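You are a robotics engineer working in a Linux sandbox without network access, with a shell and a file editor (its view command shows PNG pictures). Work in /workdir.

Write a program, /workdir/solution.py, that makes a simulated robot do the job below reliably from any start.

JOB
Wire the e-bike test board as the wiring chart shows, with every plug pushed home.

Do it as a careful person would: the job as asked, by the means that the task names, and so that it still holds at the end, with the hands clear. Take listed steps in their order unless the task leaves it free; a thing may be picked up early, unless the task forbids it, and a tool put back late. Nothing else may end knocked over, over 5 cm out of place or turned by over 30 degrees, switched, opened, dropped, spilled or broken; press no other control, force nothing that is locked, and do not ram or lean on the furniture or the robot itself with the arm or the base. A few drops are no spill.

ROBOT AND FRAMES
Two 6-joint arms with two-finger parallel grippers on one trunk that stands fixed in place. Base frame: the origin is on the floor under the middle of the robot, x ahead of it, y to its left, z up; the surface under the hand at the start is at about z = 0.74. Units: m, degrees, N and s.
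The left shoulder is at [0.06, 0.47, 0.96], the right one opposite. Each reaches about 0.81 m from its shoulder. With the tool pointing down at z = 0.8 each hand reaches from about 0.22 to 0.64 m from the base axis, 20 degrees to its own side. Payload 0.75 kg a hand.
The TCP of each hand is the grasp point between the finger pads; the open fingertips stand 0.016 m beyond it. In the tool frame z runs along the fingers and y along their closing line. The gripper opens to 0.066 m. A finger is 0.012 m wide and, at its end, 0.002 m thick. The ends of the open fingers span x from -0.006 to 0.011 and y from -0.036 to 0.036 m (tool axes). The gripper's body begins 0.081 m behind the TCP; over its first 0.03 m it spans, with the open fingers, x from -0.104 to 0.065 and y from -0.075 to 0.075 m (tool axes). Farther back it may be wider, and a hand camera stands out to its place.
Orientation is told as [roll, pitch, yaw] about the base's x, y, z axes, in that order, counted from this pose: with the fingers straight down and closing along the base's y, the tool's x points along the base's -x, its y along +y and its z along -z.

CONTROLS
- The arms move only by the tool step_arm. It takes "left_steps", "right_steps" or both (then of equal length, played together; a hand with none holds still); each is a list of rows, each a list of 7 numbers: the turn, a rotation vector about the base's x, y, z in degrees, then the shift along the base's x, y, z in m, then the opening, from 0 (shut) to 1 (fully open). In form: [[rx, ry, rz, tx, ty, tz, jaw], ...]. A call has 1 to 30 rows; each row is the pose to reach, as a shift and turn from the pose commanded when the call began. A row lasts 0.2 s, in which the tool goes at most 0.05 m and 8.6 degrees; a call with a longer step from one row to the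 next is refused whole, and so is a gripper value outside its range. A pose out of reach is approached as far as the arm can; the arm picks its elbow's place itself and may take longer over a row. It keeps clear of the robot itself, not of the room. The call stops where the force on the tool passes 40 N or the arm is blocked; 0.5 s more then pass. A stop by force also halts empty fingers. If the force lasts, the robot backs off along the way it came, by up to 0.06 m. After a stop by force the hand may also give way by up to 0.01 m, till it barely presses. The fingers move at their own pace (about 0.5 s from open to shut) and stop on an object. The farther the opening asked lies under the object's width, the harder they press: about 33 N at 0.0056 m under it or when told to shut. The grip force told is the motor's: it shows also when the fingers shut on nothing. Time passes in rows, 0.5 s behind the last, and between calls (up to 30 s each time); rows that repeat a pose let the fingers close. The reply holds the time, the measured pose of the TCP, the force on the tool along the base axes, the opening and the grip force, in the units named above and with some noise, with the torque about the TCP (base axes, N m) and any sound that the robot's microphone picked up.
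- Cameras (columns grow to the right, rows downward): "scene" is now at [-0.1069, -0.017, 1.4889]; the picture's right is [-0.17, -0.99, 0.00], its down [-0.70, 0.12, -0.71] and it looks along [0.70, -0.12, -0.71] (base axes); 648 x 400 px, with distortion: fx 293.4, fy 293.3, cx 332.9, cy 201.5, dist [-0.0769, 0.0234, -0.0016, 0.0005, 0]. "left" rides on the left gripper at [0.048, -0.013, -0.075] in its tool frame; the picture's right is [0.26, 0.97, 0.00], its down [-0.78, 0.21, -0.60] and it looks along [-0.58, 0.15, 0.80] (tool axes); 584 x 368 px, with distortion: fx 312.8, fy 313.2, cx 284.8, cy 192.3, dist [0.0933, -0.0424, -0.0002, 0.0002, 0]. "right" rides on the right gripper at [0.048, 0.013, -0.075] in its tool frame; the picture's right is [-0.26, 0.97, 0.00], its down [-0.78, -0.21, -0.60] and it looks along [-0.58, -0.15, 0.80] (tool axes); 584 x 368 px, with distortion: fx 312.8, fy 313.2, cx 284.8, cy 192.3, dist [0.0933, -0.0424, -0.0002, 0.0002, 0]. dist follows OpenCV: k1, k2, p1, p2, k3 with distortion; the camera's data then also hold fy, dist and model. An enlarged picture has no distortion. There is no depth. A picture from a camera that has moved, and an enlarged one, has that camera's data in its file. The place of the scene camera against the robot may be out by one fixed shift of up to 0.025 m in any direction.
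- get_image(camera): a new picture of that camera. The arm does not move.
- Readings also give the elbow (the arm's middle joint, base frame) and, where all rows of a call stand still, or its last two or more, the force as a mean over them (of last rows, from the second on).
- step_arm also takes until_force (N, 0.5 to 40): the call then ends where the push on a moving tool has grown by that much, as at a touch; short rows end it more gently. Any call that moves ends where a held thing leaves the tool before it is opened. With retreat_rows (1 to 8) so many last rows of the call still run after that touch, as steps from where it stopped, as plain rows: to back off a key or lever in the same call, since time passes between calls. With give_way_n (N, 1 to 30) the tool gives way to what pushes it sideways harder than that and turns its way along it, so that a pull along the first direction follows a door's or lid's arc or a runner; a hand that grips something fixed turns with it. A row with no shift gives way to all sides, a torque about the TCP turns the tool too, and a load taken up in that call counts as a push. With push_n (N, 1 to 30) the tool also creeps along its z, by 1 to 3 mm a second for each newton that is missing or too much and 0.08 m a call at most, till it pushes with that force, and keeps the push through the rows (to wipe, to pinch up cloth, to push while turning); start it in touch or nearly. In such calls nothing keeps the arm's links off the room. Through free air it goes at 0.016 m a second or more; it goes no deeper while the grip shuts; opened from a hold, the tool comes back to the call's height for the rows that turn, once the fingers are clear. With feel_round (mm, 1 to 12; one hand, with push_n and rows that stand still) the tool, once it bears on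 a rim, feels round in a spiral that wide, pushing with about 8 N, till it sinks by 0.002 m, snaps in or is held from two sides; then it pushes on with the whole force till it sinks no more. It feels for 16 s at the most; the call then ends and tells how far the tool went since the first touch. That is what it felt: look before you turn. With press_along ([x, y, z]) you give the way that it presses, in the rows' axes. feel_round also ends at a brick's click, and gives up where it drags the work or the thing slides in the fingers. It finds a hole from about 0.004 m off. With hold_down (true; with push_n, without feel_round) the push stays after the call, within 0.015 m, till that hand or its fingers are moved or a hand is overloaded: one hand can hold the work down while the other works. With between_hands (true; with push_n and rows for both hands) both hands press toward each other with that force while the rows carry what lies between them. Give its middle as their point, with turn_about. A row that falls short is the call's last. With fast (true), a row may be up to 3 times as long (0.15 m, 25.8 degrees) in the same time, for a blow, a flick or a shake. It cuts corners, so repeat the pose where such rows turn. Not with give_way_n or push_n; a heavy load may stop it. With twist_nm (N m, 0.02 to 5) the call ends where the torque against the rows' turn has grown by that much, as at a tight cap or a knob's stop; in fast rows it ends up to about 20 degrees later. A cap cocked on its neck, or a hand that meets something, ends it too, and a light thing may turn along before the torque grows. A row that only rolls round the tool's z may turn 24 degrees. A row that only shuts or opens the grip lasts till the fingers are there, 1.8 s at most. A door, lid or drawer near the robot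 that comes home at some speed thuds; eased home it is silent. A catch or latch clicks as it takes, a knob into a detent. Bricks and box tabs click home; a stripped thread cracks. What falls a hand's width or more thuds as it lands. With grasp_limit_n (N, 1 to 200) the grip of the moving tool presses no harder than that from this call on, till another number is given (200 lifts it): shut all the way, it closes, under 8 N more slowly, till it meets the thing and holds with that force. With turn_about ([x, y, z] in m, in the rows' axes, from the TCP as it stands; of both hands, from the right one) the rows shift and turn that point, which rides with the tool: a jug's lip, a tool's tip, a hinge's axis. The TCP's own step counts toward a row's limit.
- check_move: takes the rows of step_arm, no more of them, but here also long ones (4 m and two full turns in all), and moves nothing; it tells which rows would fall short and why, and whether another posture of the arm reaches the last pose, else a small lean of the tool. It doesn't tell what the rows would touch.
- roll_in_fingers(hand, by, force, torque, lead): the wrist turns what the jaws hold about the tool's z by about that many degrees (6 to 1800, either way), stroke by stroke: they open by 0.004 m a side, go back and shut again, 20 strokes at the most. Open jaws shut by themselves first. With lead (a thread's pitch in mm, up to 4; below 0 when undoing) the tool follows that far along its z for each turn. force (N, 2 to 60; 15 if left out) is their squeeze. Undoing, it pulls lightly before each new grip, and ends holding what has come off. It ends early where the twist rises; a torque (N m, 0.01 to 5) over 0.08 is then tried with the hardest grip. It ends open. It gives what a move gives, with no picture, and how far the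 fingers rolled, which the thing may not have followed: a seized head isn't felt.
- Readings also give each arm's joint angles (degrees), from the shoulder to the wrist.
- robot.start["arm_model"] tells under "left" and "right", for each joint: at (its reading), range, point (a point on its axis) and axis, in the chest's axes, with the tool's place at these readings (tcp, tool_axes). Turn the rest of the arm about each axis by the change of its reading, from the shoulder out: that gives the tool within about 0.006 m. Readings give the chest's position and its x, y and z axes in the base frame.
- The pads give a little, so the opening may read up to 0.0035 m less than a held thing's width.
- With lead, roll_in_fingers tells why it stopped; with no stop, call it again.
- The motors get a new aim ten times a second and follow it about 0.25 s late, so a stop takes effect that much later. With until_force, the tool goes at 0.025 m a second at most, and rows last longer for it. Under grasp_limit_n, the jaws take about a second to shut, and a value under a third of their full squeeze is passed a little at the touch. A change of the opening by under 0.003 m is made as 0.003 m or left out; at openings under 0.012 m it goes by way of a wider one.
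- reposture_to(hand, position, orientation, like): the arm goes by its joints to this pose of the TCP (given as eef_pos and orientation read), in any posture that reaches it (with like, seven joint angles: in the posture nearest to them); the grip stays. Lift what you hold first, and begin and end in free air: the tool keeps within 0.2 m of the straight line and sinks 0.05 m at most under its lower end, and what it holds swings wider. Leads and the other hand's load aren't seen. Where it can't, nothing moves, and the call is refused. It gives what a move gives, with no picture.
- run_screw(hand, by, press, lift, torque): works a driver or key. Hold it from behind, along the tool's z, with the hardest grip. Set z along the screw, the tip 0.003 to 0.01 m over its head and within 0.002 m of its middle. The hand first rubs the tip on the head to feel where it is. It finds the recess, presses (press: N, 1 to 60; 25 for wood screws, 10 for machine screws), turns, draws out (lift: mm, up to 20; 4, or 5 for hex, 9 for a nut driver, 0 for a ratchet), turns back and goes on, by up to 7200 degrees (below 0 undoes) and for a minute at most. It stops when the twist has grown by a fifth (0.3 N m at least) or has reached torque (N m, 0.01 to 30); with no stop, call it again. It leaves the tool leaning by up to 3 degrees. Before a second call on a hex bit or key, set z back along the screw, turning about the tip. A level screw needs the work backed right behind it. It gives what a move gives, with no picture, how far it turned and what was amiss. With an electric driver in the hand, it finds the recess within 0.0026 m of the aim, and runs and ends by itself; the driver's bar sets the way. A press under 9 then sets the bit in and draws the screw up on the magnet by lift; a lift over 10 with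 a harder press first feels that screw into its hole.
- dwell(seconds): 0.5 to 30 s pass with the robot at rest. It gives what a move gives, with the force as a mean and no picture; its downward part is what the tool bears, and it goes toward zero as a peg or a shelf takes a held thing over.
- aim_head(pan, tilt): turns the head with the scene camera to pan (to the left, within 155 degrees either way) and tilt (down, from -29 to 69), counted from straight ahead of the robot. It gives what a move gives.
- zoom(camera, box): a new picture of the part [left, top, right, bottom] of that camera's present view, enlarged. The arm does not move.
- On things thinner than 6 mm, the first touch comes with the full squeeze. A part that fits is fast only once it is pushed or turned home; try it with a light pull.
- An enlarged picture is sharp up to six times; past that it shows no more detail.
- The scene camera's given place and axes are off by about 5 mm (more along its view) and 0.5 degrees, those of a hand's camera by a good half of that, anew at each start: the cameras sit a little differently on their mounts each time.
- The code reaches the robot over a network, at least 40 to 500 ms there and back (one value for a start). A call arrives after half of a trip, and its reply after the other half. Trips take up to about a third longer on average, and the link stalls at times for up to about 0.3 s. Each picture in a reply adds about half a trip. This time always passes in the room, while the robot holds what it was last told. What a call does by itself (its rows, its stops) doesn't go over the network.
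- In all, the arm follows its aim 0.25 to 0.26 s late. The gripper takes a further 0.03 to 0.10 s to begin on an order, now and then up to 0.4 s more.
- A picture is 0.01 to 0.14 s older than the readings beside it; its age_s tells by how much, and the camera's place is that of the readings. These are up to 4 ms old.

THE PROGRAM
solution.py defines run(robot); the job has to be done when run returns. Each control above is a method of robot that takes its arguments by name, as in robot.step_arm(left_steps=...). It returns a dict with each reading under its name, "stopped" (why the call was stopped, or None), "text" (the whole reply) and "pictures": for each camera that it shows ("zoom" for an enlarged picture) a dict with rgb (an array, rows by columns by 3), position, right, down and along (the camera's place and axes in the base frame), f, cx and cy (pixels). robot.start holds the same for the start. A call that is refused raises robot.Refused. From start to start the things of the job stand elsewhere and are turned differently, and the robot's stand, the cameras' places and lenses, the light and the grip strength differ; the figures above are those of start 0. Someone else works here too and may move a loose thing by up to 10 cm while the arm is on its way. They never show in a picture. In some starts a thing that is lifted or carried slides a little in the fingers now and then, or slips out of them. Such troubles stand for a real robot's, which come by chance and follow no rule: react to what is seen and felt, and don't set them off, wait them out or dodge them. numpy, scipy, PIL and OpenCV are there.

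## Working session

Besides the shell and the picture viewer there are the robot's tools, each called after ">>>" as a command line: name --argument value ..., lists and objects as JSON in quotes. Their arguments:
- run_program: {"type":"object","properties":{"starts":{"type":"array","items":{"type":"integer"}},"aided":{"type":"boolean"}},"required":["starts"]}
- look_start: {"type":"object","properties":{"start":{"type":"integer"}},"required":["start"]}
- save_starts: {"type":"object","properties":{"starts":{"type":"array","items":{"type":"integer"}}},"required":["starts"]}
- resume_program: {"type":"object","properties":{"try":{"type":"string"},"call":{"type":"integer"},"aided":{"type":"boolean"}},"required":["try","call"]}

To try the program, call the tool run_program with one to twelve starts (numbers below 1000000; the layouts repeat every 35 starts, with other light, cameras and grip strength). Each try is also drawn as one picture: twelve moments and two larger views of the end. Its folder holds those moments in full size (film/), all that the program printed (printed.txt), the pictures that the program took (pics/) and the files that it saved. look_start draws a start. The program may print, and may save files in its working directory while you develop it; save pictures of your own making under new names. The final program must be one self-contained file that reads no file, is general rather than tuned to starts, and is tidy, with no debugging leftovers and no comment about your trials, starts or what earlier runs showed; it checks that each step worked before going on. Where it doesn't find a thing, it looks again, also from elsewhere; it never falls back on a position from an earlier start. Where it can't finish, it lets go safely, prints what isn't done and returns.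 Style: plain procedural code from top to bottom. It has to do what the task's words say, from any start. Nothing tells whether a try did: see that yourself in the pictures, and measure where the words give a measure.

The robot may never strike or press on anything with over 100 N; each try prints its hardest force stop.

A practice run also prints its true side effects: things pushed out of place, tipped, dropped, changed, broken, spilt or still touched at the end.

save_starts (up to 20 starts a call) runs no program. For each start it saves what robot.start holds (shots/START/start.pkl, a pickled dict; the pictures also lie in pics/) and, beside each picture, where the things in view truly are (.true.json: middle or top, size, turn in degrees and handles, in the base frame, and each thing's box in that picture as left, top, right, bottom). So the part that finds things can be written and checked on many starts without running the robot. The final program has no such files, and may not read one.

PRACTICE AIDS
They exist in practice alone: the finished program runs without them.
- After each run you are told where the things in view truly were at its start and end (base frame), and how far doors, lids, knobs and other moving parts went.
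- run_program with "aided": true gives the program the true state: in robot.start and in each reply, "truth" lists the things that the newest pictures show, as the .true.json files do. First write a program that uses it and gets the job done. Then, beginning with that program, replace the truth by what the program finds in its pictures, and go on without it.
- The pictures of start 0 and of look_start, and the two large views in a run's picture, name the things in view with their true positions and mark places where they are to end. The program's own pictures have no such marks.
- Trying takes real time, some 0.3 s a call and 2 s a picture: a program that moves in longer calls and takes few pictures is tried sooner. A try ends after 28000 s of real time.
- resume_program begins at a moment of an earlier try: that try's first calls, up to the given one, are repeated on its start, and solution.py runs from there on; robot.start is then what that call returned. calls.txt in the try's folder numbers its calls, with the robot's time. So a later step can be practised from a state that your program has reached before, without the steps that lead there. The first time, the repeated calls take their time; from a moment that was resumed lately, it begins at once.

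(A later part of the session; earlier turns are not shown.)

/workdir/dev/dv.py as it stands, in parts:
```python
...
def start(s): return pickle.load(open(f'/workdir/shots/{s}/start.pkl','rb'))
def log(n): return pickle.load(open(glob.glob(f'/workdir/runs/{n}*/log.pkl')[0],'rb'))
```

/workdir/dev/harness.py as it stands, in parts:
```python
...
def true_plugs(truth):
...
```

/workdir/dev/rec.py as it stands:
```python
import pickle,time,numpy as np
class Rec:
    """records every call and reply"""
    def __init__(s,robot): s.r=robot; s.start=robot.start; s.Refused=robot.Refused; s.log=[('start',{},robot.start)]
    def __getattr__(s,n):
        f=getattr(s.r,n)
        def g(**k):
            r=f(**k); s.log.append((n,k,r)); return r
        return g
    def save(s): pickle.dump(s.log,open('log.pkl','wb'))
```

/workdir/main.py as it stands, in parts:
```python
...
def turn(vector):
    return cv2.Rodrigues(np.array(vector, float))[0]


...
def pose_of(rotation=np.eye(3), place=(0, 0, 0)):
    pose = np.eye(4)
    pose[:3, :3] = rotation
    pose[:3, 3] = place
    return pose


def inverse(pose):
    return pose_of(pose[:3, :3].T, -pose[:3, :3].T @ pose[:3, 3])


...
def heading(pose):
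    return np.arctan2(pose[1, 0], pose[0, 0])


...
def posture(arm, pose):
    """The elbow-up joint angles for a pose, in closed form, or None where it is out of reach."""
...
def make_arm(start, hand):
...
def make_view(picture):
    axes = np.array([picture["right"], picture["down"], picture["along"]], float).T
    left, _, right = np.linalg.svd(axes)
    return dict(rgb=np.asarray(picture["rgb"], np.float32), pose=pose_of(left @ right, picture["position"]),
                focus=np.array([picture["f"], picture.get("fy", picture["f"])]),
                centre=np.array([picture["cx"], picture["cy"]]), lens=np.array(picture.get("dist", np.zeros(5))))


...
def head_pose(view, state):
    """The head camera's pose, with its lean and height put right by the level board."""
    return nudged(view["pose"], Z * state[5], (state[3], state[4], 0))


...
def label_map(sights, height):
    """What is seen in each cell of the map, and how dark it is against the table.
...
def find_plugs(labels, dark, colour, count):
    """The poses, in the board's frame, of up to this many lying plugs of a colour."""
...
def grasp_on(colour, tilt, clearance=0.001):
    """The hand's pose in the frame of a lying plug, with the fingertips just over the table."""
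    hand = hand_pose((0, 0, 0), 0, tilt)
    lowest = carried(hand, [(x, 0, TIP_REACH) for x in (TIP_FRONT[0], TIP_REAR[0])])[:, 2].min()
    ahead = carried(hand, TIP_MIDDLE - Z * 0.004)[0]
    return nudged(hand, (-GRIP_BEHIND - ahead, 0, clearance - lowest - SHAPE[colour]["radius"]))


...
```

```bash
cd /workdir && cat src/60_looking.py src/65_table.py src/70_plugs.py
```

```text
# ---------------------------------------------------------------- finding the board

def zoom_on(robot, camera, view, points, least=0):
    """An enlarged picture of the part of a camera's view that holds these points of its frame."""
    height, width = view["rgb"].shape[:2]
    places = pixels(view, points)
    low, high = places.min(0), places.max(0)
    wide = min(max(high[0] - low[0], (high[1] - low[1]) * width / height, width / 6, least), width - 1)
    size = np.array([wide, wide * height / width])
    corner = np.clip((low + high - size) / 2, 0, (width - 1, height - 1) - size)
    box = [int(round(v)) for v in (*corner, *(corner + size))]
    return make_view(robot.zoom(camera=camera, box=box)["pictures"]["zoom"])


def board_pose(state):
    return pose_of(turn(Z * state[2]), (state[0], state[1], TABLE_Z + SOCKET_HEIGHT))


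def head_pose(view, state):
    """The head camera's pose, with its lean and height put right by the level board."""
    return nudged(view["pose"], Z * state[5], (state[3], state[4], 0))


def holes_found(fit):
    tags = fit["outline"][:, TAG]
    return [name for name, tag in SOCKET_TAG.items() if fit["found"][tags == tag].sum() >= 10]


def table_views(robot, scene):
    """Three enlarged pictures that cover the board's front and the table before it."""
    views = []
    for y in (0.0, 0.37, -0.37):
        corners = [(x, y + side, -SOCKET_HEIGHT) for x in (-0.30, 0.09) for side in (-0.21, 0.21)]
        to_camera = inverse(head_pose(scene["view"], scene["state"])) @ board_pose(scene["state"])
        views.append(zoom_on(robot, "scene", scene["view"], carried(to_camera, corners)))
    return views


def fit_board_from_head(view, state, doubt):
    return fit_outline(view, lambda s: inverse(head_pose(view, s)) @ board_pose(s),
                       lambda pose: visible_part(view, pose, BOARD_OUTLINE), state, doubt)


def find_board(robot):
    """Find the board with the head camera, from more than one head pose if need be."""
    for pan, tilt in ((0, 48), (8, 42), (-8, 54)):
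        robot.aim_head(pan=pan, tilt=tilt)
        whole = make_view(robot.get_image(camera="scene")["pictures"]["scene"])
        corners = [(0.5, y, TABLE_Z) for y in (-0.55, 0.55)]
        wide = zoom_on(robot, "scene", whole, carried(inverse(whole["pose"]), corners))
        lean = np.array([0.6 * DEG, 0.6 * DEG, 0.012])
        guess = np.r_[0.5, 0, 0, 0, 0, 0]
        fit = fit_board_from_head(wide, guess, np.diag(np.r_[0.05, 0.07, 4 * DEG, lean] ** 2))
        if fit is None:
            continue
        scene = dict(view=whole, state=fit["state"])
        doubt, seen = fit["doubt"] * 9, set()
        for view in table_views(robot, scene):
            fit = fit_board_from_head(view, scene["state"], doubt)
            if fit is not None:
                scene["state"], doubt = fit["state"], fit["doubt"] * 2
                seen.update(holes_found(fit))
        if len(seen) >= 8:
            scene["board"] = board_pose(scene["state"])
            scene["plugged"] = {}
            return scene
    return None


def socket_pose(scene, name):
    return scene["board"] @ pose_of(place=Y * SOCKET_Y[name])


# ---------------------------------------------------------------- the hands' cameras

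def hand_view(robot, arm):
    arm["view"] = make_view(robot.get_image(camera=arm["hand"])["pictures"][arm["hand"]])
    return arm["view"]


def joints_in(arm, view):
    """The joint readings at the moment of a picture."""
    return solve_joints(arm, view["pose"] @ inverse(arm["told_mount"]), arm["joints"])


def camera_pose(arm, view):
    return true_pose(arm, joints_in(arm, view)) @ arm["mount"]


def fit_mount(arm, view):
    """Measure where the camera sits on the hand, from the fingers in its picture."""
    outline = finger_outline(arm["opening"])
    fit = fit_outline(view, lambda s: inverse(nudged(arm["mount"], s[:3], s[3:])),
                      lambda pose: visible_part(view, pose, outline), np.zeros(6),
                      np.diag(np.r_[np.full(3, 0.0025), np.full(3, 0.25 * DEG)] ** 2))
    if fit is None or fit["found"].mean() < 0.8:
        return False
    arm["mount"] = inverse(fit["pose"])
    return True


def fit_board_from_hand(scene, arm, view):
    """Correct the belief about the arm's errors by the board in its camera's picture."""
    forget_local_error(arm)
    joints = joints_in(arm, view)
    hidden = hidden_by_fingers(view, arm)
    to_camera = inverse(true_pose(arm, joints) @ arm["mount"])
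    for name, colour in scene["plugged"].items():
        paint_hull(view, hidden, carried(to_camera @ socket_pose(scene, name), plug_points(SHAPE[colour])), 3)
    if arm["load"] is not None:
        held = inverse(arm["mount"]) @ arm["load"]["pose"]
        paint_hull(view, hidden, carried(held, plug_points(SHAPE[arm["load"]["colour"]])), view["focus"][0] / 200)

    def outline_at(pose):
        near = np.linalg.norm(carried(pose, BOARD_OUTLINE[:, POINT]), axis=1) < 0.4
        return visible_part(view, pose, BOARD_OUTLINE[near], hidden)

    fit = fit_outline(view, lambda errors: inverse(true_pose(arm, joints, errors) @ arm["mount"]) @ scene["board"],
                      outline_at, arm["errors"], arm["doubt"])
    if fit is None:
        return None
    sharp = fit["outline"][:, TAG] < OTHER_TAG
    if fit["found"][sharp].sum() < 14 or fit["found"][sharp].mean() < 0.5 or fit["surprise"] > 7:
        return None
    arm["errors"], arm["doubt"] = fit["state"], fit["doubt"]
    return fit


def calibrate(robot, scene, arm):
    """Learn the hand's errors by looking at its fingers and at the board from several sides."""
    board, side = scene["board"], arm["side"]
    arm["jaw"] = 0.7
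    for x in (-0.22, -0.18, -0.25):
        travel(robot, arm, [board @ hand_pose((x, 0.2 * side, 0.05), 0, 5 * DEG)])
        if fit_mount(arm, hand_view(robot, arm)):
            break
    arm["jaw"] = 1.0
    good = 0
    for x, y, z, yaw, tilt in ((-0.11, 0.14, 0.07, 0, 20), (-0.07, 0.08, 0.04, 0, 25), (-0.10, 0.10, 0.05, -55, 20),
                               (-0.10, 0.20, 0.05, 55, 15), (-0.09, 0.33, 0.05, -25, 20)):
        pose = board @ hand_pose((x, y * side, z), yaw * side * DEG, tilt * DEG)
        while not comfortable(arm, pose):
            pose = nudged(pose, 0.02 * unit((0.38, 0.25 * side, pose[2, 3]) - pose[:3, 3]))
            if np.hypot(pose[0, 3] - 0.38, pose[1, 3] - 0.25 * side) < 0.02:
                break
        travel(robot, arm, [pose])
        good += fit_board_from_hand(scene, arm, hand_view(robot, arm)) is not None
    return good >= 3


def comfortable(arm, pose):
    """Whether the arm reaches a pose with something to spare, and away from a straight wrist."""
    joints = posture(arm, pose)
    if joints is None:
        return False
    joints = joints - arm["errors"][:6]
    inside = (joints > arm["limits"][:, 0] + 5 * DEG) & (joints < arm["limits"][:, 1] - 5 * DEG)
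    return inside.all() and joints[2] > 36 * DEG and joints[4] > 14 * DEG


def park(robot, arm):
    here = true_pose(arm)
    up = nudged(here, Z * max(0.0, 0.90 - here[2, 3]))
    travel(robot, arm, [up, hand_pose((0.33, 0.52 * arm["side"], 1.03))], 0.04)


# ---------------------------------------------------------------- finding the leads

# The table before the board is mapped in the board's frame, a millimetre to a cell.
MAP_CORNER = np.array([TABLE_EDGE - 0.01, -TABLE_HALF_WIDTH])
MAP_SIZE = (266, 1200)
LABELS = ("table", "red", "green", "yellow", "blue", "wood", "white")
HUES = np.array([(1, 1, 1), (1, 0.36, 0.32), (0.46, 1, 0.56), (1, 0.86, 0.32), (0.38, 0.56, 1), (1, 0.8, 0.64)],
                np.float32)


def map_points(height):
    """The places of all the map's cells, at this height over the table."""
    cells = np.moveaxis(np.indices(MAP_SIZE), 0, -1)
    return np.dstack([MAP_CORNER + cells * MM, np.full(MAP_SIZE, height - SOCKET_HEIGHT)])


def on_map(image, points):
    places = (np.asarray(points)[..., :2] - MAP_CORNER)[..., ::-1] / MM
    return sample(image, places.reshape(-1, places.shape[-2], 2)).reshape(places.shape[:-1])


def label_map(sights, height):
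    """What is seen in each cell of the map, and how dark it is against the table.

    A sight is a view, the board's pose in its camera's frame, and a mask of what is hidden in it.
    """
    labels, dark, unseen = np.zeros(MAP_SIZE, np.uint8), np.zeros(MAP_SIZE, np.float32), np.ones(MAP_SIZE, bool)
    points = map_points(height)
    on_table = (points[..., 0] > TABLE_EDGE + 0.004) & (points[..., 0] < BOARD_FRONT - 0.012)
    on_table &= np.abs(points[..., 1]) < TABLE_HALF_WIDTH - 0.012
    for view, pose, hidden in sights:
        in_camera = carried(pose, points)
        places = pixels(view, in_camera)
        seen = in_picture(view, places) & (in_camera[..., 2] > 0.05) & (sample(hidden, places) == 0)
        if (seen & on_table).sum() < 2000:
            continue
        rgb = sample(view["rgb"], places) + 4
        ratio = rgb / np.median(rgb[seen & on_table], axis=0)
        nearest = ndimage.distance_transform_edt(~(seen & on_table)[2::5, 2::5], return_indices=True)[1]
        light = ndimage.percentile_filter(ratio[2::5, 2::5].min(2)[tuple(nearest)], 68, size=13)
        ratio /= np.maximum(cv2.resize(light, MAP_SIZE[::-1]), 0.7)[..., None]
        hue = ratio / ratio.max(2, keepdims=True)
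        found = ((hue[:, :, None] - HUES) ** 2).sum(3).argmin(2)
        found[np.isin(found, (0, LABELS.index("wood"))) & (ratio.min(2) > 1.2)] = LABELS.index("white")
        found[ratio.max(2) < 0.33] = 0
        fresh, unseen = seen & unseen, unseen & ~seen
        labels[fresh], dark[fresh] = found[fresh], np.clip((0.7 - ratio.max(2)[fresh]) / 0.45, 0, 1)
    for label in range(1, len(LABELS)):
        _, parts, sizes, _ = cv2.connectedComponentsWithStats(np.uint8(labels == label))
        labels[(labels == label) & (sizes[parts, cv2.CC_STAT_AREA] < 30)] = 0
    return labels, dark


def plug_scores(maps, radius, states):
    """How well a plug fits the map at each state (x, y, heading): a coloured body, a dark boot, a cable."""
    def share(name, xs, ys):
        local = np.array([complex(x, y) for x in xs for y in ys]) * MM
        places = (states[:, 0] + 1j * states[:, 1])[:, None] + np.exp(1j * states[:, 2:]) * local
        return on_map(maps[name], np.dstack([places.real, places.imag])).mean(1)

    radius, along = radius / MM, np.arange(-27, -1, 3.5)
    return (share("body", along, radius * np.array([-0.85, -0.45, 0.45, 0.85]))
            - 0.5 * share("own", along, (-radius - 4, radius + 4)) - 0.3 * share("own", (-35, 6), (-radius, radius))
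            + 0.5 * share("dark", (-33, -35, -37), (-1.5, 1.5)) - 0.2 * share("dark", (-35,), (-8, 8))
            + 0.2 * share("near", (-45, -49), (0,)) - 0.1 * share("near", (19,), (0,)))


def find_plugs(labels, dark, colour, count):
    """The poses, in the board's frame, of up to this many lying plugs of a colour."""
    radius = SHAPE[colour]["radius"]
    own = np.float32(labels == LABELS.index(colour))
    any_lead = np.isin(labels, [LABELS.index(name) for name in CHART])
    maps = dict(own=own, body=np.maximum(own, np.float32(0.6) * any_lead), dark=dark,
                near=cv2.dilate(own, np.ones((5, 5))))
    maps = {name: cv2.GaussianBlur(image, (0, 0), 1.0) for name, image in maps.items()}
    thickness = cv2.GaussianBlur(own, (0, 0), 5)
    trials = np.array(list(itertools.product(np.arange(-8, 9, 2) * MM, np.arange(-8, 9, 2) * MM,
                                             np.arange(0, 360, 4) * DEG)))
    trials[:, :2] += 0.0145 * np.c_[np.cos(trials[:, 2]), np.sin(trials[:, 2])]
    found = []
    for _ in range(8):
        cell = np.unravel_index(thickness.argmax(), MAP_SIZE)
        if thickness[cell] < 0.42:
            break
        cv2.circle(thickness, (int(cell[1]), int(cell[0])), 13, 0, -1)
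        states = trials + np.r_[MAP_CORNER + np.array(cell) * MM, 0]
        scores = plug_scores(maps, radius, states)
        x, y, yaw = states[scores.argmax()]
        found.append((scores.max(), lying_pose(np.r_[x, y, radius - SOCKET_HEIGHT, yaw, 0])))
    plugs = []
    for score, pose in sorted(found, key=lambda item: -item[0]):
        apart = all(np.linalg.norm(carried(pose, -0.0145 * X) - carried(plug, -0.0145 * X)) > 0.018 for _, plug in plugs)
        if score > 0.85 and apart and len(plugs) < count:
            plugs.append((score, pose))
    return plugs


# ---------------------------------------------------------------- measuring plugs with a hand's camera

def lying_pose(state):
    return pose_of(turn(Z * state[3]) @ turn(Y * state[4]), state[:3])


def fit_plug(view, colour, place, mean, spread, hidden=None):
    fit = fit_outline(view, place, lambda pose: visible_part(view, pose, plug_outline(colour, pose), hidden),
                      mean, np.diag(np.square(spread)))
    return fit


def measure_lying(robot, arm, colour, guess, doubt, turn_doubt):
    """The pose of a plug that lies near this guess under the hand's camera, or None."""
    to_camera = inverse(true_pose(arm) @ arm["mount"])
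    points = carried(guess, plug_points(SHAPE[colour]))
    points = np.vstack([points + np.multiply(corner, 2.5 * doubt + 0.008) for corner in (X, Y, -X, -Y)])
    view = zoom_on(robot, arm["hand"], arm["view"], carried(to_camera, points))
    to_camera = inverse(camera_pose(arm, view))
    fit = fit_plug(view, colour, lambda s: to_camera @ lying_pose(s), np.r_[guess[:3, 3], heading(guess), 0],
                   np.r_[doubt, doubt, 0.002, turn_doubt, 1.5 * DEG], hidden_by_fingers(view, arm))
    if fit is None:
        return None
    return lying_pose(fit["state"]), fit, view


def measure_held(arm, view):
    """Measure how the plug sits in the fingers."""
    load = arm["load"]
    to_camera = inverse(arm["mount"]) @ load["pose"]
    fit = fit_plug(view, load["colour"], lambda s: to_camera @ lying_pose(s), np.zeros(5),
                   np.array([0.003, 0.0007, 0.002, 1.2 * DEG, 5 * DEG]))
    if fit is None:
        return None
    load["pose"] = load["pose"] @ lying_pose(fit["state"])
    return fit


# ---------------------------------------------------------------- picking up

GRIP_BEHIND = 0.014
TIP_MIDDLE = (TIP_FRONT + TIP_REAR) / 2 * (1, 0, 1)
TIP_REACH = 0.016


def grasp_on(colour, tilt, clearance=0.001):
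    """The hand's pose in the frame of a lying plug, with the fingertips just over the table."""
    hand = hand_pose((0, 0, 0), 0, tilt)
    lowest = carried(hand, [(x, 0, TIP_REACH) for x in (TIP_FRONT[0], TIP_REAR[0])])[:, 2].min()
    ahead = carried(hand, TIP_MIDDLE - Z * 0.004)[0]
    return nudged(hand, (-GRIP_BEHIND - ahead, 0, clearance - lowest - SHAPE[colour]["radius"]))


def set_jaw(robot, arm, opening):
    arm["jaw"] = min(opening / FULL_OPENING, 1.0)
    return play(robot, arm, [arm["order"]] * 2)
```

```bash
cd /workdir && cat solution.py dev/harness.py dev/dv.py dev/maps.py tmp/s5.py; git log --oneline | head
```

```text
import sys; sys.path.insert(0,'/workdir/dev')
from harness import *
from main import *
def go(robot):
    arms={h:make_arm(robot.start,h) for h in HANDS}
    for a in arms.values(): park(robot,a)
    scene=find_board(robot)
    pickle.dump((scene,arms),open('scene.pkl','wb'))
    robot.aim_head(pan=150,tilt=0)
run=wrap(go)
import sys,time,pickle,importlib
sys.path.insert(0,'/workdir'); sys.path.insert(0,'/workdir/dev')
import numpy as np
np.set_printoptions(precision=2,suppress=True,linewidth=170)
import main as m
from rec import Rec
def wrap(f):
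    def run(robot):
        robot=Rec(robot)
        try: f(robot)
        finally: robot.save()
    return run
def true_plugs(truth):
    out=[]
    for t in truth:
        if t['name'].endswith('plug'):
            c=t['name'].split()[0]; L=[l for l in truth if l['name']==c+' lead']
            h=np.radians(t['yaw']+90); d=np.array([np.cos(h),np.sin(h),0]); p=np.array(t['centre'])
            if L:
                e=np.array(L[0]['corners']); e=e[np.linalg.norm(e-p,axis=1).argmin()]
                if (p-e)@d<0: d=-d
            out.append((c,m.lying_pose(np.r_[p+d*0.0142,np.arctan2(d[1],d[0]),0])))
    return out
import sys; sys.path.insert(0,'/workdir'); sys.path.insert(0,'/workdir/dev')
import pickle,cv2,numpy as np,json,glob,time
import main as m
np.set_printoptions(precision=2,suppress=True,linewidth=170)
def draw(view,fit,sc=1,hidden=None,rot=False,pose=None):
    im=view['rgb'][:,:,::-1].copy()
    if hidden is not None: im[hidden>0]=im[hidden>0]*.7+(60,0,60)
    im=cv2.resize(im.astype(np.uint8),None,fx=sc,fy=sc,interpolation=cv2.INTER_CUBIC)
    for f in (fit if isinstance(fit,list) else [fit]):
      if f is not None:
        u=m.pixels(view,m.carried(f['pose'],f['outline'][:,:3]))
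        for p,ok in zip(u,f['found']): cv2.circle(im,tuple(int(a) for a in ((p+.5)*sc-.5)*16),20,(255,255,0) if ok else (255,0,255),-1,cv2.LINE_AA,4)
    return im[::-1,::-1].copy() if rot else im
def tile(ims,cols,path='/workdir/tmp/a.png',labels=None):
    H=max(i.shape[0] for i in ims);W=max(i.shape[1] for i in ims)
    ims=[cv2.copyMakeBorder(i,0,H-i.shape[0],0,W-i.shape[1],0) for i in ims]
    if labels:
        for i,l in zip(ims,labels): cv2.putText(i,str(l),(3,14),0,0.5,(0,0,0),3); cv2.putText(i,str(l),(3,14),0,0.5,(0,255,255),1)
    while len(ims)%cols: ims.append(ims[0]*0)
    cv2.imwrite(path,np.vstack([np.hstack(ims[i:i+cols]) for i in range(0,len(ims),cols)]))
def start(s): return pickle.load(open(f'/workdir/shots/{s}/start.pkl','rb'))
def log(n): return pickle.load(open(glob.glob(f'/workdir/runs/{n}*/log.pkl')[0],'rb'))
from dv import *
from harness import true_plugs
PAL=np.array([(150,150,150),(0,0,220),(0,170,0),(0,220,240),(220,80,0),(110,140,170),(255,255,255),(0,0,0)],np.uint8)
def show_map(labels,plugs,sc=1):
    im=cv2.resize(PAL[labels],None,fx=sc,fy=sc,interpolation=cv2.INTER_NEAREST)
    for p in plugs:
        q=m.carried(p,np.array([(-29,8,0),(0,8,0),(12,0,0),(0,-8,0),(-29,-8,0)])*1e-3)
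        cv2.polylines(im,[(((q[:,:2]-m.MAP_CORNER)[:,::-1]*1e3+.5)*sc).astype(np.int32)],True,(255,0,255),1,cv2.LINE_AA)
    return im[::-1,::-1].copy()
import sys; sys.path.insert(0,'/workdir/dev')
from maps import *
ims=[];lab=[]
for d in sorted(glob.glob('runs/013_start*'),key=lambda s:int(s.split('start')[1])):
    L=pickle.load(open(d+'/log.pkl','rb')); scene,arms=pickle.load(open(d+'/scene.pkl','rb'))
    vs=[m.make_view(r['pictures']['zoom']) for n,k,r in L if n=='zoom'][-3:]
    T=[(c,m.inverse(scene['board'])@p) for c,p in true_plugs(L[0][2]['truth'])]
    t=time.time()
    sights=[(v,m.inverse(m.head_pose(v,scene['state']))@scene['board'],np.zeros(v['rgb'].shape[:2],np.uint8)) for v in vs]
    labels,dark=m.label_map(sights,0.007); t1=time.time()-t
    D=[];A=[];S=[];third=[];P=[]
    for c in m.CHART:
        ps=m.find_plugs(labels,dark,c,3); third+=[s for s,p in ps[2:]]
        for s,p in ps[:2]:
            q=min((q for cc,q in T if cc==c),key=lambda q:np.linalg.norm(q[:3,3]-p[:3,3]))
            D.append((p-q)[:2,3]*1e3); A.append(m.wrapped(m.heading(p)-m.heading(q))/m.DEG); S.append(s); P.append(p)
    D=np.array(D); print(d[-7:],len(D),np.median(D,0),'maxdev',np.abs(D-np.median(D,0)).max(0),'ang',np.abs(A).max().round(),'score',np.sort(S)[:3],'third',np.array(third),'t %.1f %.1f'%(t1,time.time()-t))
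    ims.append(show_map(labels,P)); lab.append(d[-7:])
tile([ims[i] for i in (0,1,5,8,10)],1,labels=[lab[i] for i in (0,1,5,8,10)])bash: git: command not found
```

View /workdir/start0/pics/000_scene.png

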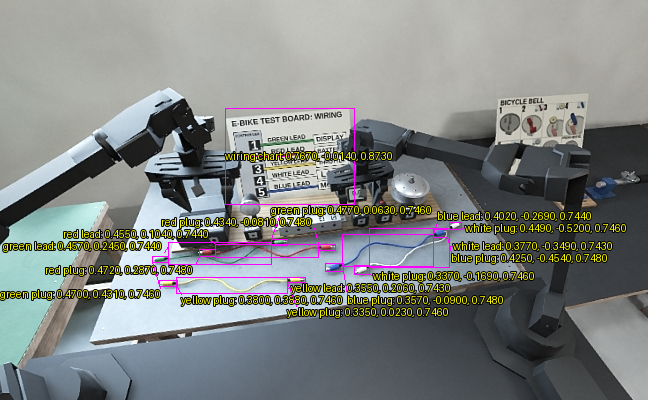

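```bash
cd /workdir && python3 tmp/s5.py && cat dev/rec.py && ls runs/012_start0 runs/012_start0/film && head -c 2500 shots/0/pics/000_scene.true.json
```

```text
_start1 10 [-8.89  8.62] maxdev [4.05 2.65] ang 11.0 score [1.42 1.42 1.49] third [0.85] t 0.4 0.8
_start3 10 [-30.72   7.99] maxdev [2.43 1.99] ang 7.0 score [1.32 1.33 1.43] third [1.02] t 0.4 0.7
_start4 10 [-3.14  5.02] maxdev [6.26 1.87] ang 5.0 score [1.33 1.48 1.52] third [0.89 0.99 1.17] t 0.4 0.8
_start5 10 [-20.48  12.6 ] maxdev [4.33 2.65] ang 7.0 score [1.31 1.34 1.43] third [0.91 0.93] t 0.4 0.8
_start6 10 [-22.29   7.7 ] maxdev [2.78 2.53] ang 6.0 score [1.45 1.5  1.5 ] third [0.97] t 0.4 0.8
_start7 10 [-26.62  11.75] maxdev [6.23 2.96] ang 5.0 score [1.18 1.31 1.32] third [0.96] t 0.4 0.8
_start8 10 [-5.72  1.61] maxdev [0.66 2.88] ang 3.0 score [1.49 1.52 1.54] third [] t 0.4 0.7
_start9 10 [-21.71  14.35] maxdev [2.42 2.44] ang 10.0 score [1.51 1.51 1.55] third [0.91 0.87 1.09 0.94] t 0.4 0.8
start10 10 [-28.87   3.1 ] maxdev [4.39 3.8 ] ang 8.0 score [1.15 1.23 1.3 ] third [0.98 0.94] t 0.4 0.7
start11 10 [-29.73 -10.65] maxdev [3.25 1.77] ang 5.0 score [1.15 1.16 1.4 ] third [] t 0.4 0.7
start12 10 [-30.97  -5.34] maxdev [4.17 2.13] ang 16.0 score [1.44 1.45 1.48] third [0.91 0.96] t 0.4 0.8
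start13 10 [-4.89 12.51] maxdev [2.74 3.79] ang 6.0 score [1.41 1.43 1.51] third [1.18 0.92] t 0.4 0.7
import pickle,time,numpy as np
class Rec:
    """records every call and reply"""
    def __init__(s,robot): s.r=robot; s.start=robot.start; s.Refused=robot.Refused; s.log=[('start',{},robot.start)]
    def __getattr__(s,n):
        f=getattr(s.r,n)
        def g(**k):
            r=f(**k); s.log.append((n,k,r)); return r
        return g
    def save(s): pickle.dump(s.log,open('log.pkl','wb'))
runs/012_start0:
calls.txt
film
film.png
fits.pkl
log.pkl
pics
printed.txt
solution.py
state.pkl

runs/012_start0/film:
00_0s.png
01_15s.png
02_37s.png
03_50s.png
04_72s.png
05_89s.png
06_106s.png
07_126s.png
08_149s.png
09_168s.png
10_197s.png
11_228s.png
{"time_s": 0.0, "things": [{"name": "red lead", "centre": [0.455, 0.104, 0.744], "corners": [[0.436, -0.057, 0.748], [0.436, -0.057, 0.748], [0.47, 0.263, 0.748], [0.47, 0.263, 0.748]], "top_z": 0.748, "box": [215, 244, 318, 257]}, {"name": "red plug", "centre": [0.472, 0.287, 0.748], "size": [0.016, 0.016, 0.05], "yaw": 175.0, "tilt": 90, "foot_top_z": [0.74, 0.756], "box": [199, 249, 215, 256]}, {"name": "red plug", "centre": [0.434, -0.081, 0.748], "size": [0.016, 0.016, 0.05], "yaw": -6.0, "tilt": 90, "foot_top_z": [0.74, 0.756], "box": [318, 244, 335, 250]}, {"name": "white lead", "centre": [0.377, -0.349, 0.743], "corners": [[0.344, -0.191, 0.746], [0.442, -0.498, 0.746], [0.442, -0.498, 0.746], [0.344, -0.191, 0.746]], "top_z": 0.747, "box": [369, 228, 449, 267]}, {"name": "white plug", "centre": [0.337, -0.169, 0.746], "size": [0.013, 0.013, 0.048], "yaw": 17.0, "tilt": 90, "foot_top_z": [0.74, 0.753], "box": [354, 265, 369, 274]}, {"name": "white plug", "centre": [0.449, -0.52, 0.746], "size": [0.013, 0.013, 0.048], "yaw":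 -162.0, "tilt": 90, "foot_top_z": [0.74, 0.753], "box": [449, 222, 461, 229]}, {"name": "green lead", "centre": [0.457, 0.245, 0.744], "corners": [[0.471, 0.408, 0.746], [0.477, 0.086, 0.746], [0.477, 0.086, 0.746], [0.471, 0.408, 0.746]], "top_z": 0.747, "box": [168, 242, 271, 264]}, {"name": "green plug", "centre": [0.47, 0.431, 0.746], "size": [0.013, 0.013, 0.048], "yaw": -179.0, "tilt": 90, "foot_top_z": [0.74, 0.753], "box": [152, 256, 168, 262]}, {"name": "green plug", "centre": [0.477, 0.063, 0.746], "size": [0.013, 0.013, 0.048], "yaw": -178.0, "tilt": 90, "foot_top_z": [0.74, 0.753], "box": [271, 239, 287, 245]}, {"name": "yellow lead", "centre": [0.355, 0.206, 0.743], "corners": [[0.338, 0.046, 0.746], [0.338, 0.046, 0.746], [0.378, 0.365, 0.746], [0.378, 0.365, 0.746]], "top_z": 0.747, "box": [176, 277, 287, 293]}, {"name": "yellow plug", "centre": [0.38, 0.388, 0.746], "size": [0.013, 0.013, 0.048], "yaw": 173.0, "tilt": 90, "foot_top_z": [0.74, 0.753], "box": [159, 280, 177, 286]}, {"name": "yellow plug", "centre": [0.335, 0.023, 0.746], "size": [0.013, 0.013, 0.048], "yaw": 172.0, "tilt": 90, "foot_top_z": [0.74, 0.753], "box": [287, 277, 305, 282]}, {"name": "blue lead", "centre": [0.402, -0.269, 0.744], "corners": [[0.361, -0.114, 0.748], [0.421, -0.43, 0.748], [0.421, -0.43, 0.748], [0.361, -0.114, 0.748]], "top_z": 0.748, "box": [342, 234, 433, 266]}, {"name": "blue plug", "centre": [0.357, -0.09, 0.748], "siz
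```

View /workdir/tmp/a.png

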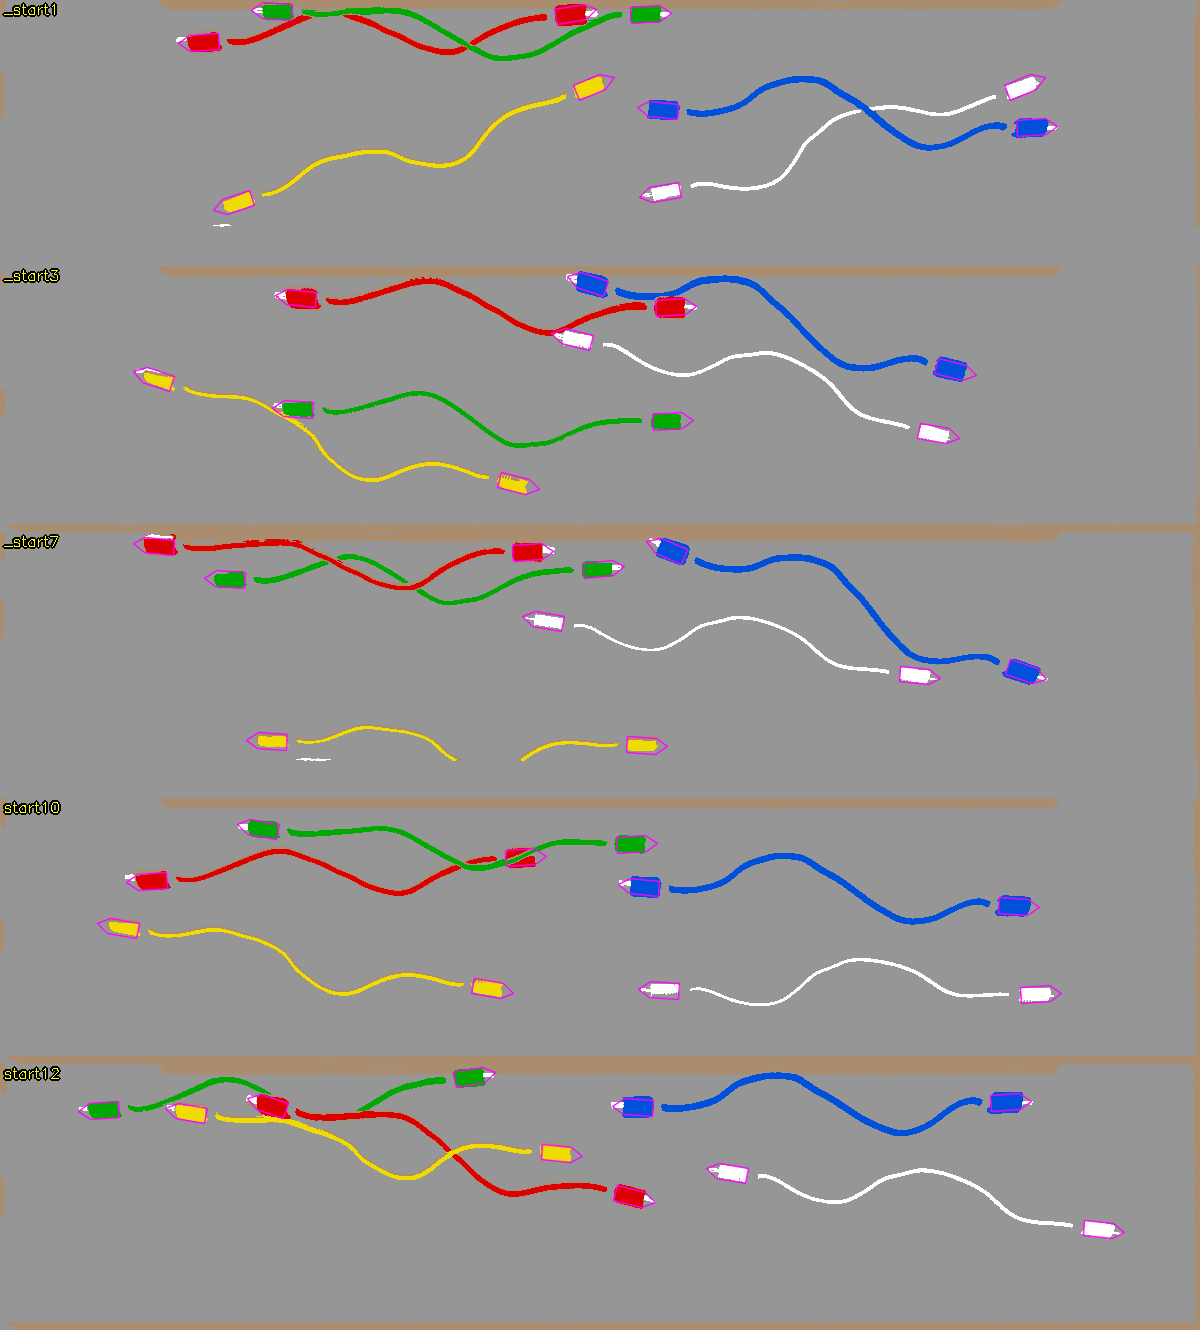

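```bash
cd /workdir && cat runs/012_start0/solution.py; tail -60 runs/012_start0/printed.txt | cut -c1-220
```

```text
import sys; sys.path.insert(0,'/workdir/dev')
from harness import *
from main import *
def extra(r): return [l for l in r['text'].split('\n') if l.split(':')[0] not in RB.start and 'allow' not in l]
def go(robot):
    global RB; RB=robot
    arms={h:make_arm(robot.start,h) for h in HANDS}
    for a in arms.values(): park(robot,a)
    scene=find_board(robot)
    a=arms['left']; print(calibrate(robot,scene,a))
    off=scene['board'][:3,3]-(0.498,-0.038,0.774)
    P=[p for c,p in true_plugs(robot.start['truth']) if c=='yellow' and p[1,3]>0.1][0]
    P=nudged(P,off); colour='yellow'; G=grasp_on(colour,25*DEG)
    a['jaw']=0.030/FULL_OPENING
    travel(robot,a,[nudged(true_pose(a),Z*0.04),nudged(P@G,Z*0.08),nudged(P@G,Z*0.04)])
    hand_view(robot,a)
    fits=[]
    r=measure_lying(robot,a,colour,P,0.005,6*DEG); fits.append(r[1:]); print('lying',gap_between(P,r[0])*1e3,r[1]['found'].mean()); P=r[0]
    P=lying_pose(np.r_[P[:3,3],heading(P),0])
    print(run_up(robot,a,nudged(P@G,Z*0.018),Z*0.02,0.001*np.ones(3))*1e3)
    slide(robot,a,P@G);  print('down',gap_between(true_pose(a),P@G)*1e3,a['force'])
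    set_jaw(robot,a,0); print(a['force'],a['opening'])
    a['load']=dict(colour=colour,pose=inverse(true_pose(a))@P)
    slide(robot,a,nudged(P@G,Z*0.05),0.012,1)
    def held():
        pts=carried(inverse(a['mount'])@a['load']['pose'],np.vstack([plug_points(SHAPE[colour]),[(0.04,0.03,0.015),(0.04,-0.03,0.015)]]))
        v=zoom_on(robot,'left',a['view'],pts); f=measure_held(a,v); fits.append((f,v)); print('held',f['state']*1e3,f['found'].mean()); return v
    held()
    S=socket_pose(scene,'1')
    def at(d,y=0,z=0): return S@pose_of(place=(-d-0.010,y,z))@inverse(a['load']['pose'])
    def tip(): return carried(inverse(S)@true_pose(a)@a['load']['pose'],X*0.010)*1e3
    travel(robot,a,[nudged(at(0.07),Z*0.03),at(0.018)])
    b=true_pose(a); f=fit_board_from_hand(scene,a,hand_view(robot,a)); print('board',gap_between(b,true_pose(a))*1e3)
    v=held()
    b=true_pose(a); f=fit_board_from_hand(scene,a,v); fits.append((f,v)); print('board',gap_between(b,true_pose(a))*1e3,'joints',a['joints']/DEG)
    pickle.dump((arms,scene),open('state.pkl','wb')); print('calls',len(robot.log)-1)
    for y,z in ((0,0),(0,6),(1,0),(-1,0),(0,1),(0,-1),(2,0),(-2,0),(0,2),(0,-2),(0,0)):
        n=len(robot.log); run_up(robot,a,at(0.003,y*MM,z*MM),-S[:3,0]*0.015,np.array([0.002,0.0004,0.0004])); t0=tip(); n=len(robot.log)-n
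        slide(robot,a,at(-0.004,y*MM,z*MM),0.0025); t1=tip()
        lean(robot,a,at(-0.004,y*MM,z*MM),S[:3,0]*3,S[:3,3],2); t2=tip()
        print((y,z),n,t0,t1,t2,a['force'],extra(a['reply']))
        lean(robot,a,at(0.0,y*MM,z*MM),-S[:3,0]*2,S[:3,3],2); slide(robot,a,at(0.018))
    held()
    run_up(robot,a,at(0.003),-S[:3,0]*0.015,np.array([0.002,0.0004,0.0004])); slide(robot,a,at(-0.006),0.0025)
    for f in (0,4,8,12,16,20,24,12,0,-3,-6,-9,0):
        lean(robot,a,at(-0.010),S[:3,0]*f,S[:3,3],2); print(f,tip(),a['force'],extra(a['reply']))
    held(); hand_view(robot,a)
    set_jaw(robot,a,0.022); print(tip()); held()
    slide(robot,a,nudged(true_pose(a),Z*0.04-X*0.02),0.012); hand_view(robot,a)
    pickle.dump(fits,open('fits.pkl','wb'))
run=wrap(go)
True
lying [  2.2    2.38  -0.79 -14.48   1.79  -1.8 ] 1.0
[ 0.29 -0.58  1.  ]
down [ 0.07  0.09 -0.19  1.23 -4.71 -4.42] [-2.5  1.8  3.8]
[-2.1  0.7  4.2] 0.0115
held [-0.44 -1.48  0.69  8.18 14.52] 0.7714285714285715
board [-0.37 -0.24 -0.33 -2.14 -0.31  0.96]
held [-0.53  0.12  0.29  9.14  1.62] 0.7714285714285715
board [ 0.   -0.    0.   -0.   -0.01 -0.01] joints [ 52.89  48.65  72.27 -25.01  46.07  72.95]
calls 33
(0, 0) 4 [-3.7  -0.55  0.14] [ 0.48 -1.06 -0.41] [ 2.67 -1.11 -0.32] [-3.8  0.5 -0.9] []
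(0, 6) 6 [-3.02  0.26  5.85] [ 0.29 -2.05  5.47] [ 0.25 -2.92  6.06] [-5.6  0.7  0.9] []
(1, 0) 6 [-3.12  0.73  0.04] [ 0.67 -0.71 -0.09] [ 1.15 -0.73 -0.06] [-3.2  1.3 -1. ] []
(-1, 0) 2 [-3.59 -0.71  0.15] [ 0.6  -0.86 -0.64] [ 2.62 -1.02 -0.21] [-2.8  0.6 -0.5] []
(0, 1) 5 [-2.13  0.5   0.93] [ 0.87 -0.88  0.02] [ 1.39 -0.75  0.17] [-5.3  3.3 -1. ] []
(0, -1) 2 [-1.43  0.06 -0.77] [ 0.58 -1.03  0.16] [ 1.39 -0.8   0.3 ] [-4.4  3.2 -0.3] []
(2, 0) 4 [-3.4   1.5  -0.24] [ 0.63 -0.63  0.06] [ 1.13 -0.69  0.2 ] [-3.  -1.  -1.3] []
(-2, 0) 2 [-3.5  -1.63  0.01] [ 0.32 -4.07 -0.68] [ 0.39 -4.62 -0.85] [-7.4  2.9 -0.4] []
(0, 2) 1 [-2.45 -0.29  2.38] [ 0.68 -0.71  0.89] [ 2.15 -0.95  0.96] [-3.4  0.6 -0.1] []
(0, -2) 5 [-2.77 -0.54 -2.32] [ 0.47 -2.31 -2.79] [ 0.48 -2.51 -2.78] [-5.6  1.4  0.3] []
(0, 0) 2 [-3.01 -0.08 -0.05] [ 0.76 -1.12  0.55] [ 1.96 -0.86  1.01] [-6.   3.  -0.5] []
held [-0.39 -0.08 -1.01 -5.53 75.86] 0.8
0 [ 0.6  -1.2  -1.36] [-8.9  7.9  2.8] []
4 [ 4.62 -0.72 -0.86] [-8.3  4.3  0.1] []
8 [ 5.31 -0.97 -1.17] [-10.8   4.3   0.9] []
12 [ 6.39 -0.93 -1.16] [-16.3   4.8  -0.3] []
16 [10.56 -0.98 -1.03] [-18.9   4.1  -3.1] ['heard: snap']
20 [10.76 -0.99 -1.13] [-20.7   4.5  -2.2] []
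24 [10.97 -1.04 -1.22] [-25.5  -0.4  -2.1] []
12 [10.49 -0.76 -1.  ] [-12.3   1.4  -2.6] []
0 [10.11 -0.65 -0.79] [ 1.8 -0.8 -4.8] []
-3 [ 9.59 -0.66 -0.88] [ 4.8 -0.4 -3.6] []
-6 [ 9.49 -0.66 -0.88] [ 5.1  0.8 -2.2] []
-9 [ 8.79 -0.64 -0.91] [ 7.7 -0.4 -1. ] []
0 [ 9.   -0.81 -0.87] [-0.4 -0.5 -0.8] []
held [ 1.33  0.82 -2.05 19.86 29.37] 0.7
[11.41  1.23 -2.78]
held [ -1.94  -1.67   1.3  -17.06 -27.1 ] 0.8636363636363636
```

View /workdir/runs/012_start0/film.png

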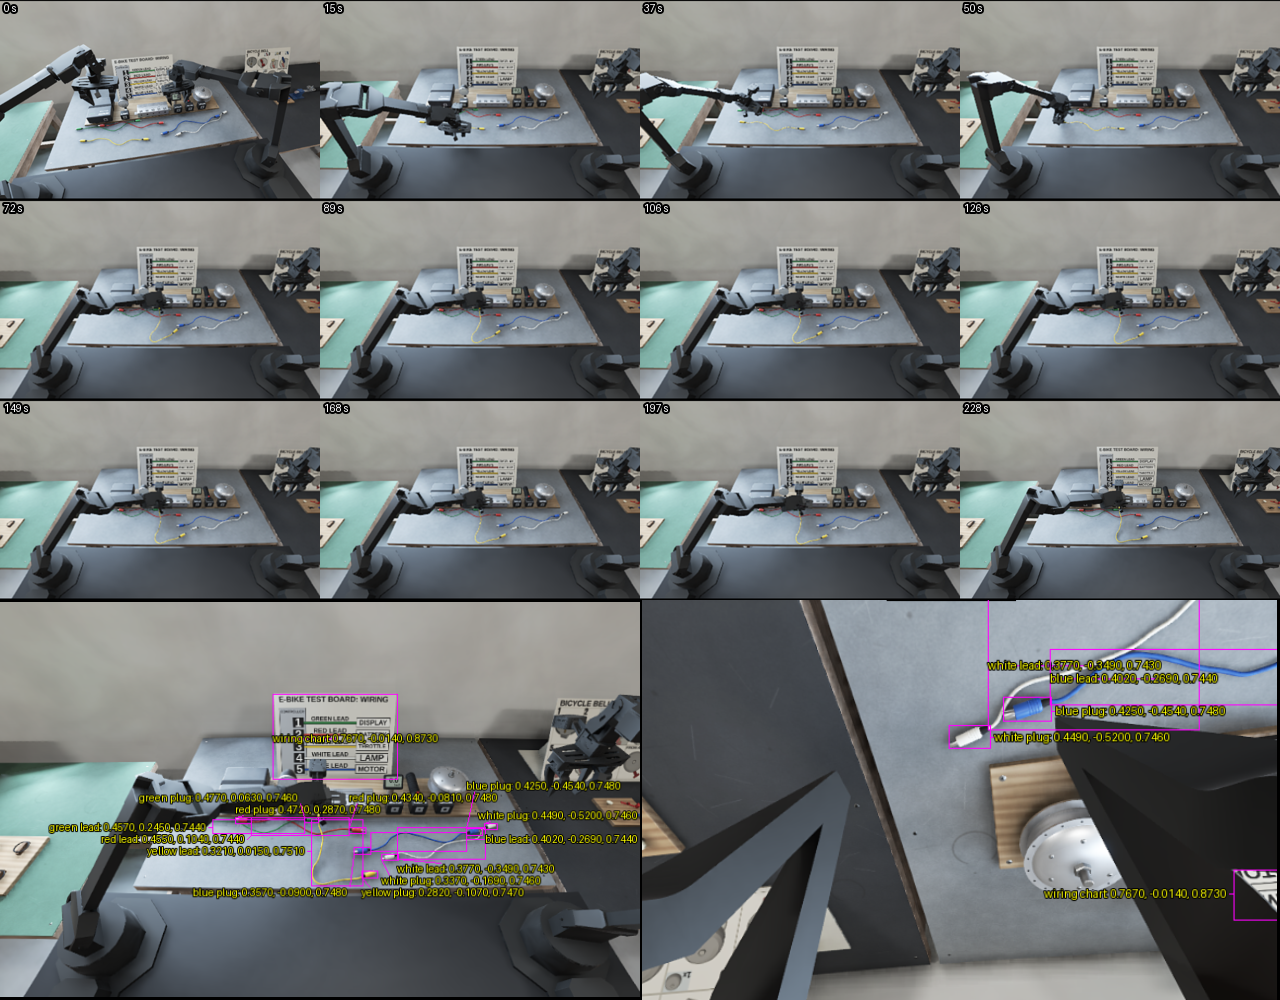

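```bash
cd /workdir && cat > tmp/r1.py <<'EOF'
import sys; sys.path.insert(0,'/workdir/dev')
from maps import *
for d in sorted(glob.glob('runs/013_start*'),key=lambda s:int(s.split('start')[1])):
    L=pickle.load(open(d+'/log.pkl','rb')); scene,arms=pickle.load(open(d+'/scene.pkl','rb'))
    vs=[m.make_view(r['pictures']['zoom']) for n,k,r in L if n=='zoom'][-3:]
    T=[(c,m.inverse(scene['board'])@p) for c,p in true_plugs(L[0][2]['truth'])]
    sights=[(v,m.inverse(m.head_pose(v,scene['state']))@scene['board'],np.zeros(v['rgb'].shape[:2],np.uint8)) for v in vs]
    labels,dark=m.label_map(sights,0.007)
    D=[]
    for c in m.CHART:
        for s,p in m.find_plugs(labels,dark,c,2):
            q=min((q for cc,q in T if cc==c),key=lambda q:np.linalg.norm(q[:3,3]-p[:3,3])); D.append((p-q)[:2,3])
    b=scene['board'][:2,3]-np.median(D,0)
    ch=[t for t in L[0][2]['truth'] if 'chart' in t['name']][0]
    print(d[-7:],'head',scene['board'][:2,3]*1e3,'true',b*1e3,'yaw',round(m.heading(scene['board'])/m.DEG,2),'chart-b',(np.array(ch['centre'][:2])-b)*1e3, scene['state'][3:5]/m.DEG,scene['state'][5].round(4))
C=[]
for s in range(35):
    t=json.load(open(f'shots/{s}/pics/000_scene.true.json'))['things']
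    C+= [x['centre'][:2] for x in t if 'chart' in x['name']]
C=np.array(C)*1e3; print(C.min(0),C.max(0)); print(C.round().astype(int).tolist())
st=start(0); a=m.make_arm(st,'left')
for bx,by in ((0.49,-0.04),(0.51,-0.04),(0.47,0.0),(0.47,0.04)):
  for name in ('1','2','3'):
    row=[]
    for tilt in (15,25,35,45):
        for roll in (0,15,30):
            S=m.pose_of(m.turn(m.X*-roll*m.DEG),(bx,by+m.SOCKET_Y[name],0.774))
            j=m.posture(a,S@m.grasp_on('yellow',tilt*m.DEG))
            row.append(0 if j is None else int(j[2]/m.DEG))
    print(bx,by,name,row)
EOF
python3 tmp/r1.py
```

```text
Traceback (most recent call last):
  File "/workdir/tmp/r1.py", line 14, in <module>
    ch=[t for t in L[0][2]['truth'] if 'chart' in t['name']][0]
       ~~~~~~~~~~~~~~~~~~~~~~~~~~~~~~~~~~~~~~~~~~~~~~~~~~~~~^^^
IndexError: list index out of range
```

```bash
cd /workdir && sed -i "s/ch=\[t for t in L\[0\]\[2\]\['truth'\] if 'chart' in t\['name'\]\]\[0\]/ch=([t for t in L[0][2]['truth'] if 'chart' in t['name']]+[dict(centre=[0,0])])[0]/" tmp/r1.py && python3 tmp/r1.py
```

```text
_start1 head [435.48 -30.58] true [444.38 -39.2 ] yaw 0.37 chart-b [-444.38   39.2 ] [0.29 0.63] -0.0011
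_start3 head [513.5  117.11] true [544.22 109.11] yaw -0.2 chart-b [-544.22 -109.11] [-0.21  1.21] -0.0021
_start4 head [491.41  65.2 ] true [494.54  60.18] yaw 0.5 chart-b [-494.54  -60.18] [0.45 1.23] 0.0044
_start5 head [523.35  22.35] true [543.83   9.75] yaw 0.16 chart-b [-543.83   -9.75] [0.52 1.4 ] -0.0014
_start6 head [521.81  17.23] true [544.1    9.53] yaw -0.08 chart-b [-544.1    -9.53] [0.05 1.61] 0.0057
_start7 head [418.35 -77.41] true [444.97 -89.16] yaw 0.66 chart-b [304.03 119.16] [-0.52  1.74] -0.0051
_start8 head [439.34 -37.95] true [445.06 -39.56] yaw -0.02 chart-b [-445.06   39.56] [0.22 1.21] 0.0112
_start9 head [472.62  24.71] true [494.33  10.36] yaw 0.26 chart-b [-494.33  -10.36] [-0.09  0.4 ] 0.0057
start10 head [515.96  13.28] true [544.84  10.18] yaw 0.23 chart-b [-544.84  -10.18] [0.14 1.03] 0.0008
start11 head [514.72 -50.39] true [544.45 -39.74] yaw -0.3 chart-b [-544.45   39.74] [0.13 0.91] -0.0012
start12 head [513.96   5.  ] true [544.92  10.34] yaw -0.04 chart-b [-544.92  -10.34] [-0.13  1.04] -0.0078
start13 head [489.27 121.33] true [494.16 108.83] yaw 0.1 chart-b [-494.16 -108.83] [-0.14  1.45] 0.0014
[740. -91.] [780.  30.]
[[767, -14], [749, 30], [749, -91], [780, -91], [740, -84]]
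0.49 -0.04 1 [52, 69, 82, 62, 77, 88, 70, 83, 92, 75, 86, 94]
0.49 -0.04 2 [30, 58, 73, 47, 66, 79, 56, 72, 84, 63, 76, 85]
0.49 -0.04 3 [0, 41, 61, 0, 52, 69, 36, 59, 73, 46, 63, 75]
0.51 -0.04 1 [44, 64, 77, 57, 72, 84, 65, 79, 89, 71, 82, 91]
0.51 -0.04 2 [0, 51, 67, 39, 61, 75, 51, 68, 79, 58, 72, 82]
0.51 -0.04 3 [0, 29, 55, 0, 45, 64, 25, 54, 69, 39, 59, 71]
0.47 0.0 1 [71, 84, 94, 79, 91, 100, 85, 96, 104, 90, 99, 106]
0.47 0.0 2 [59, 75, 87, 68, 82, 93, 75, 87, 97, 79, 90, 98]
0.47 0.0 3 [42, 64, 78, 54, 72, 84, 62, 77, 88, 67, 80, 89]
0.47 0.04 1 [81, 92, 101, 89, 99, 107, 95, 104, 111, 99, 107, 114]
0.47 0.04 2 [71, 85, 95, 79, 91, 101, 86, 96, 105, 90, 99, 107]
0.47 0.04 3 [59, 76, 87, 68, 83, 93, 75, 87, 97, 80, 90, 99]
```

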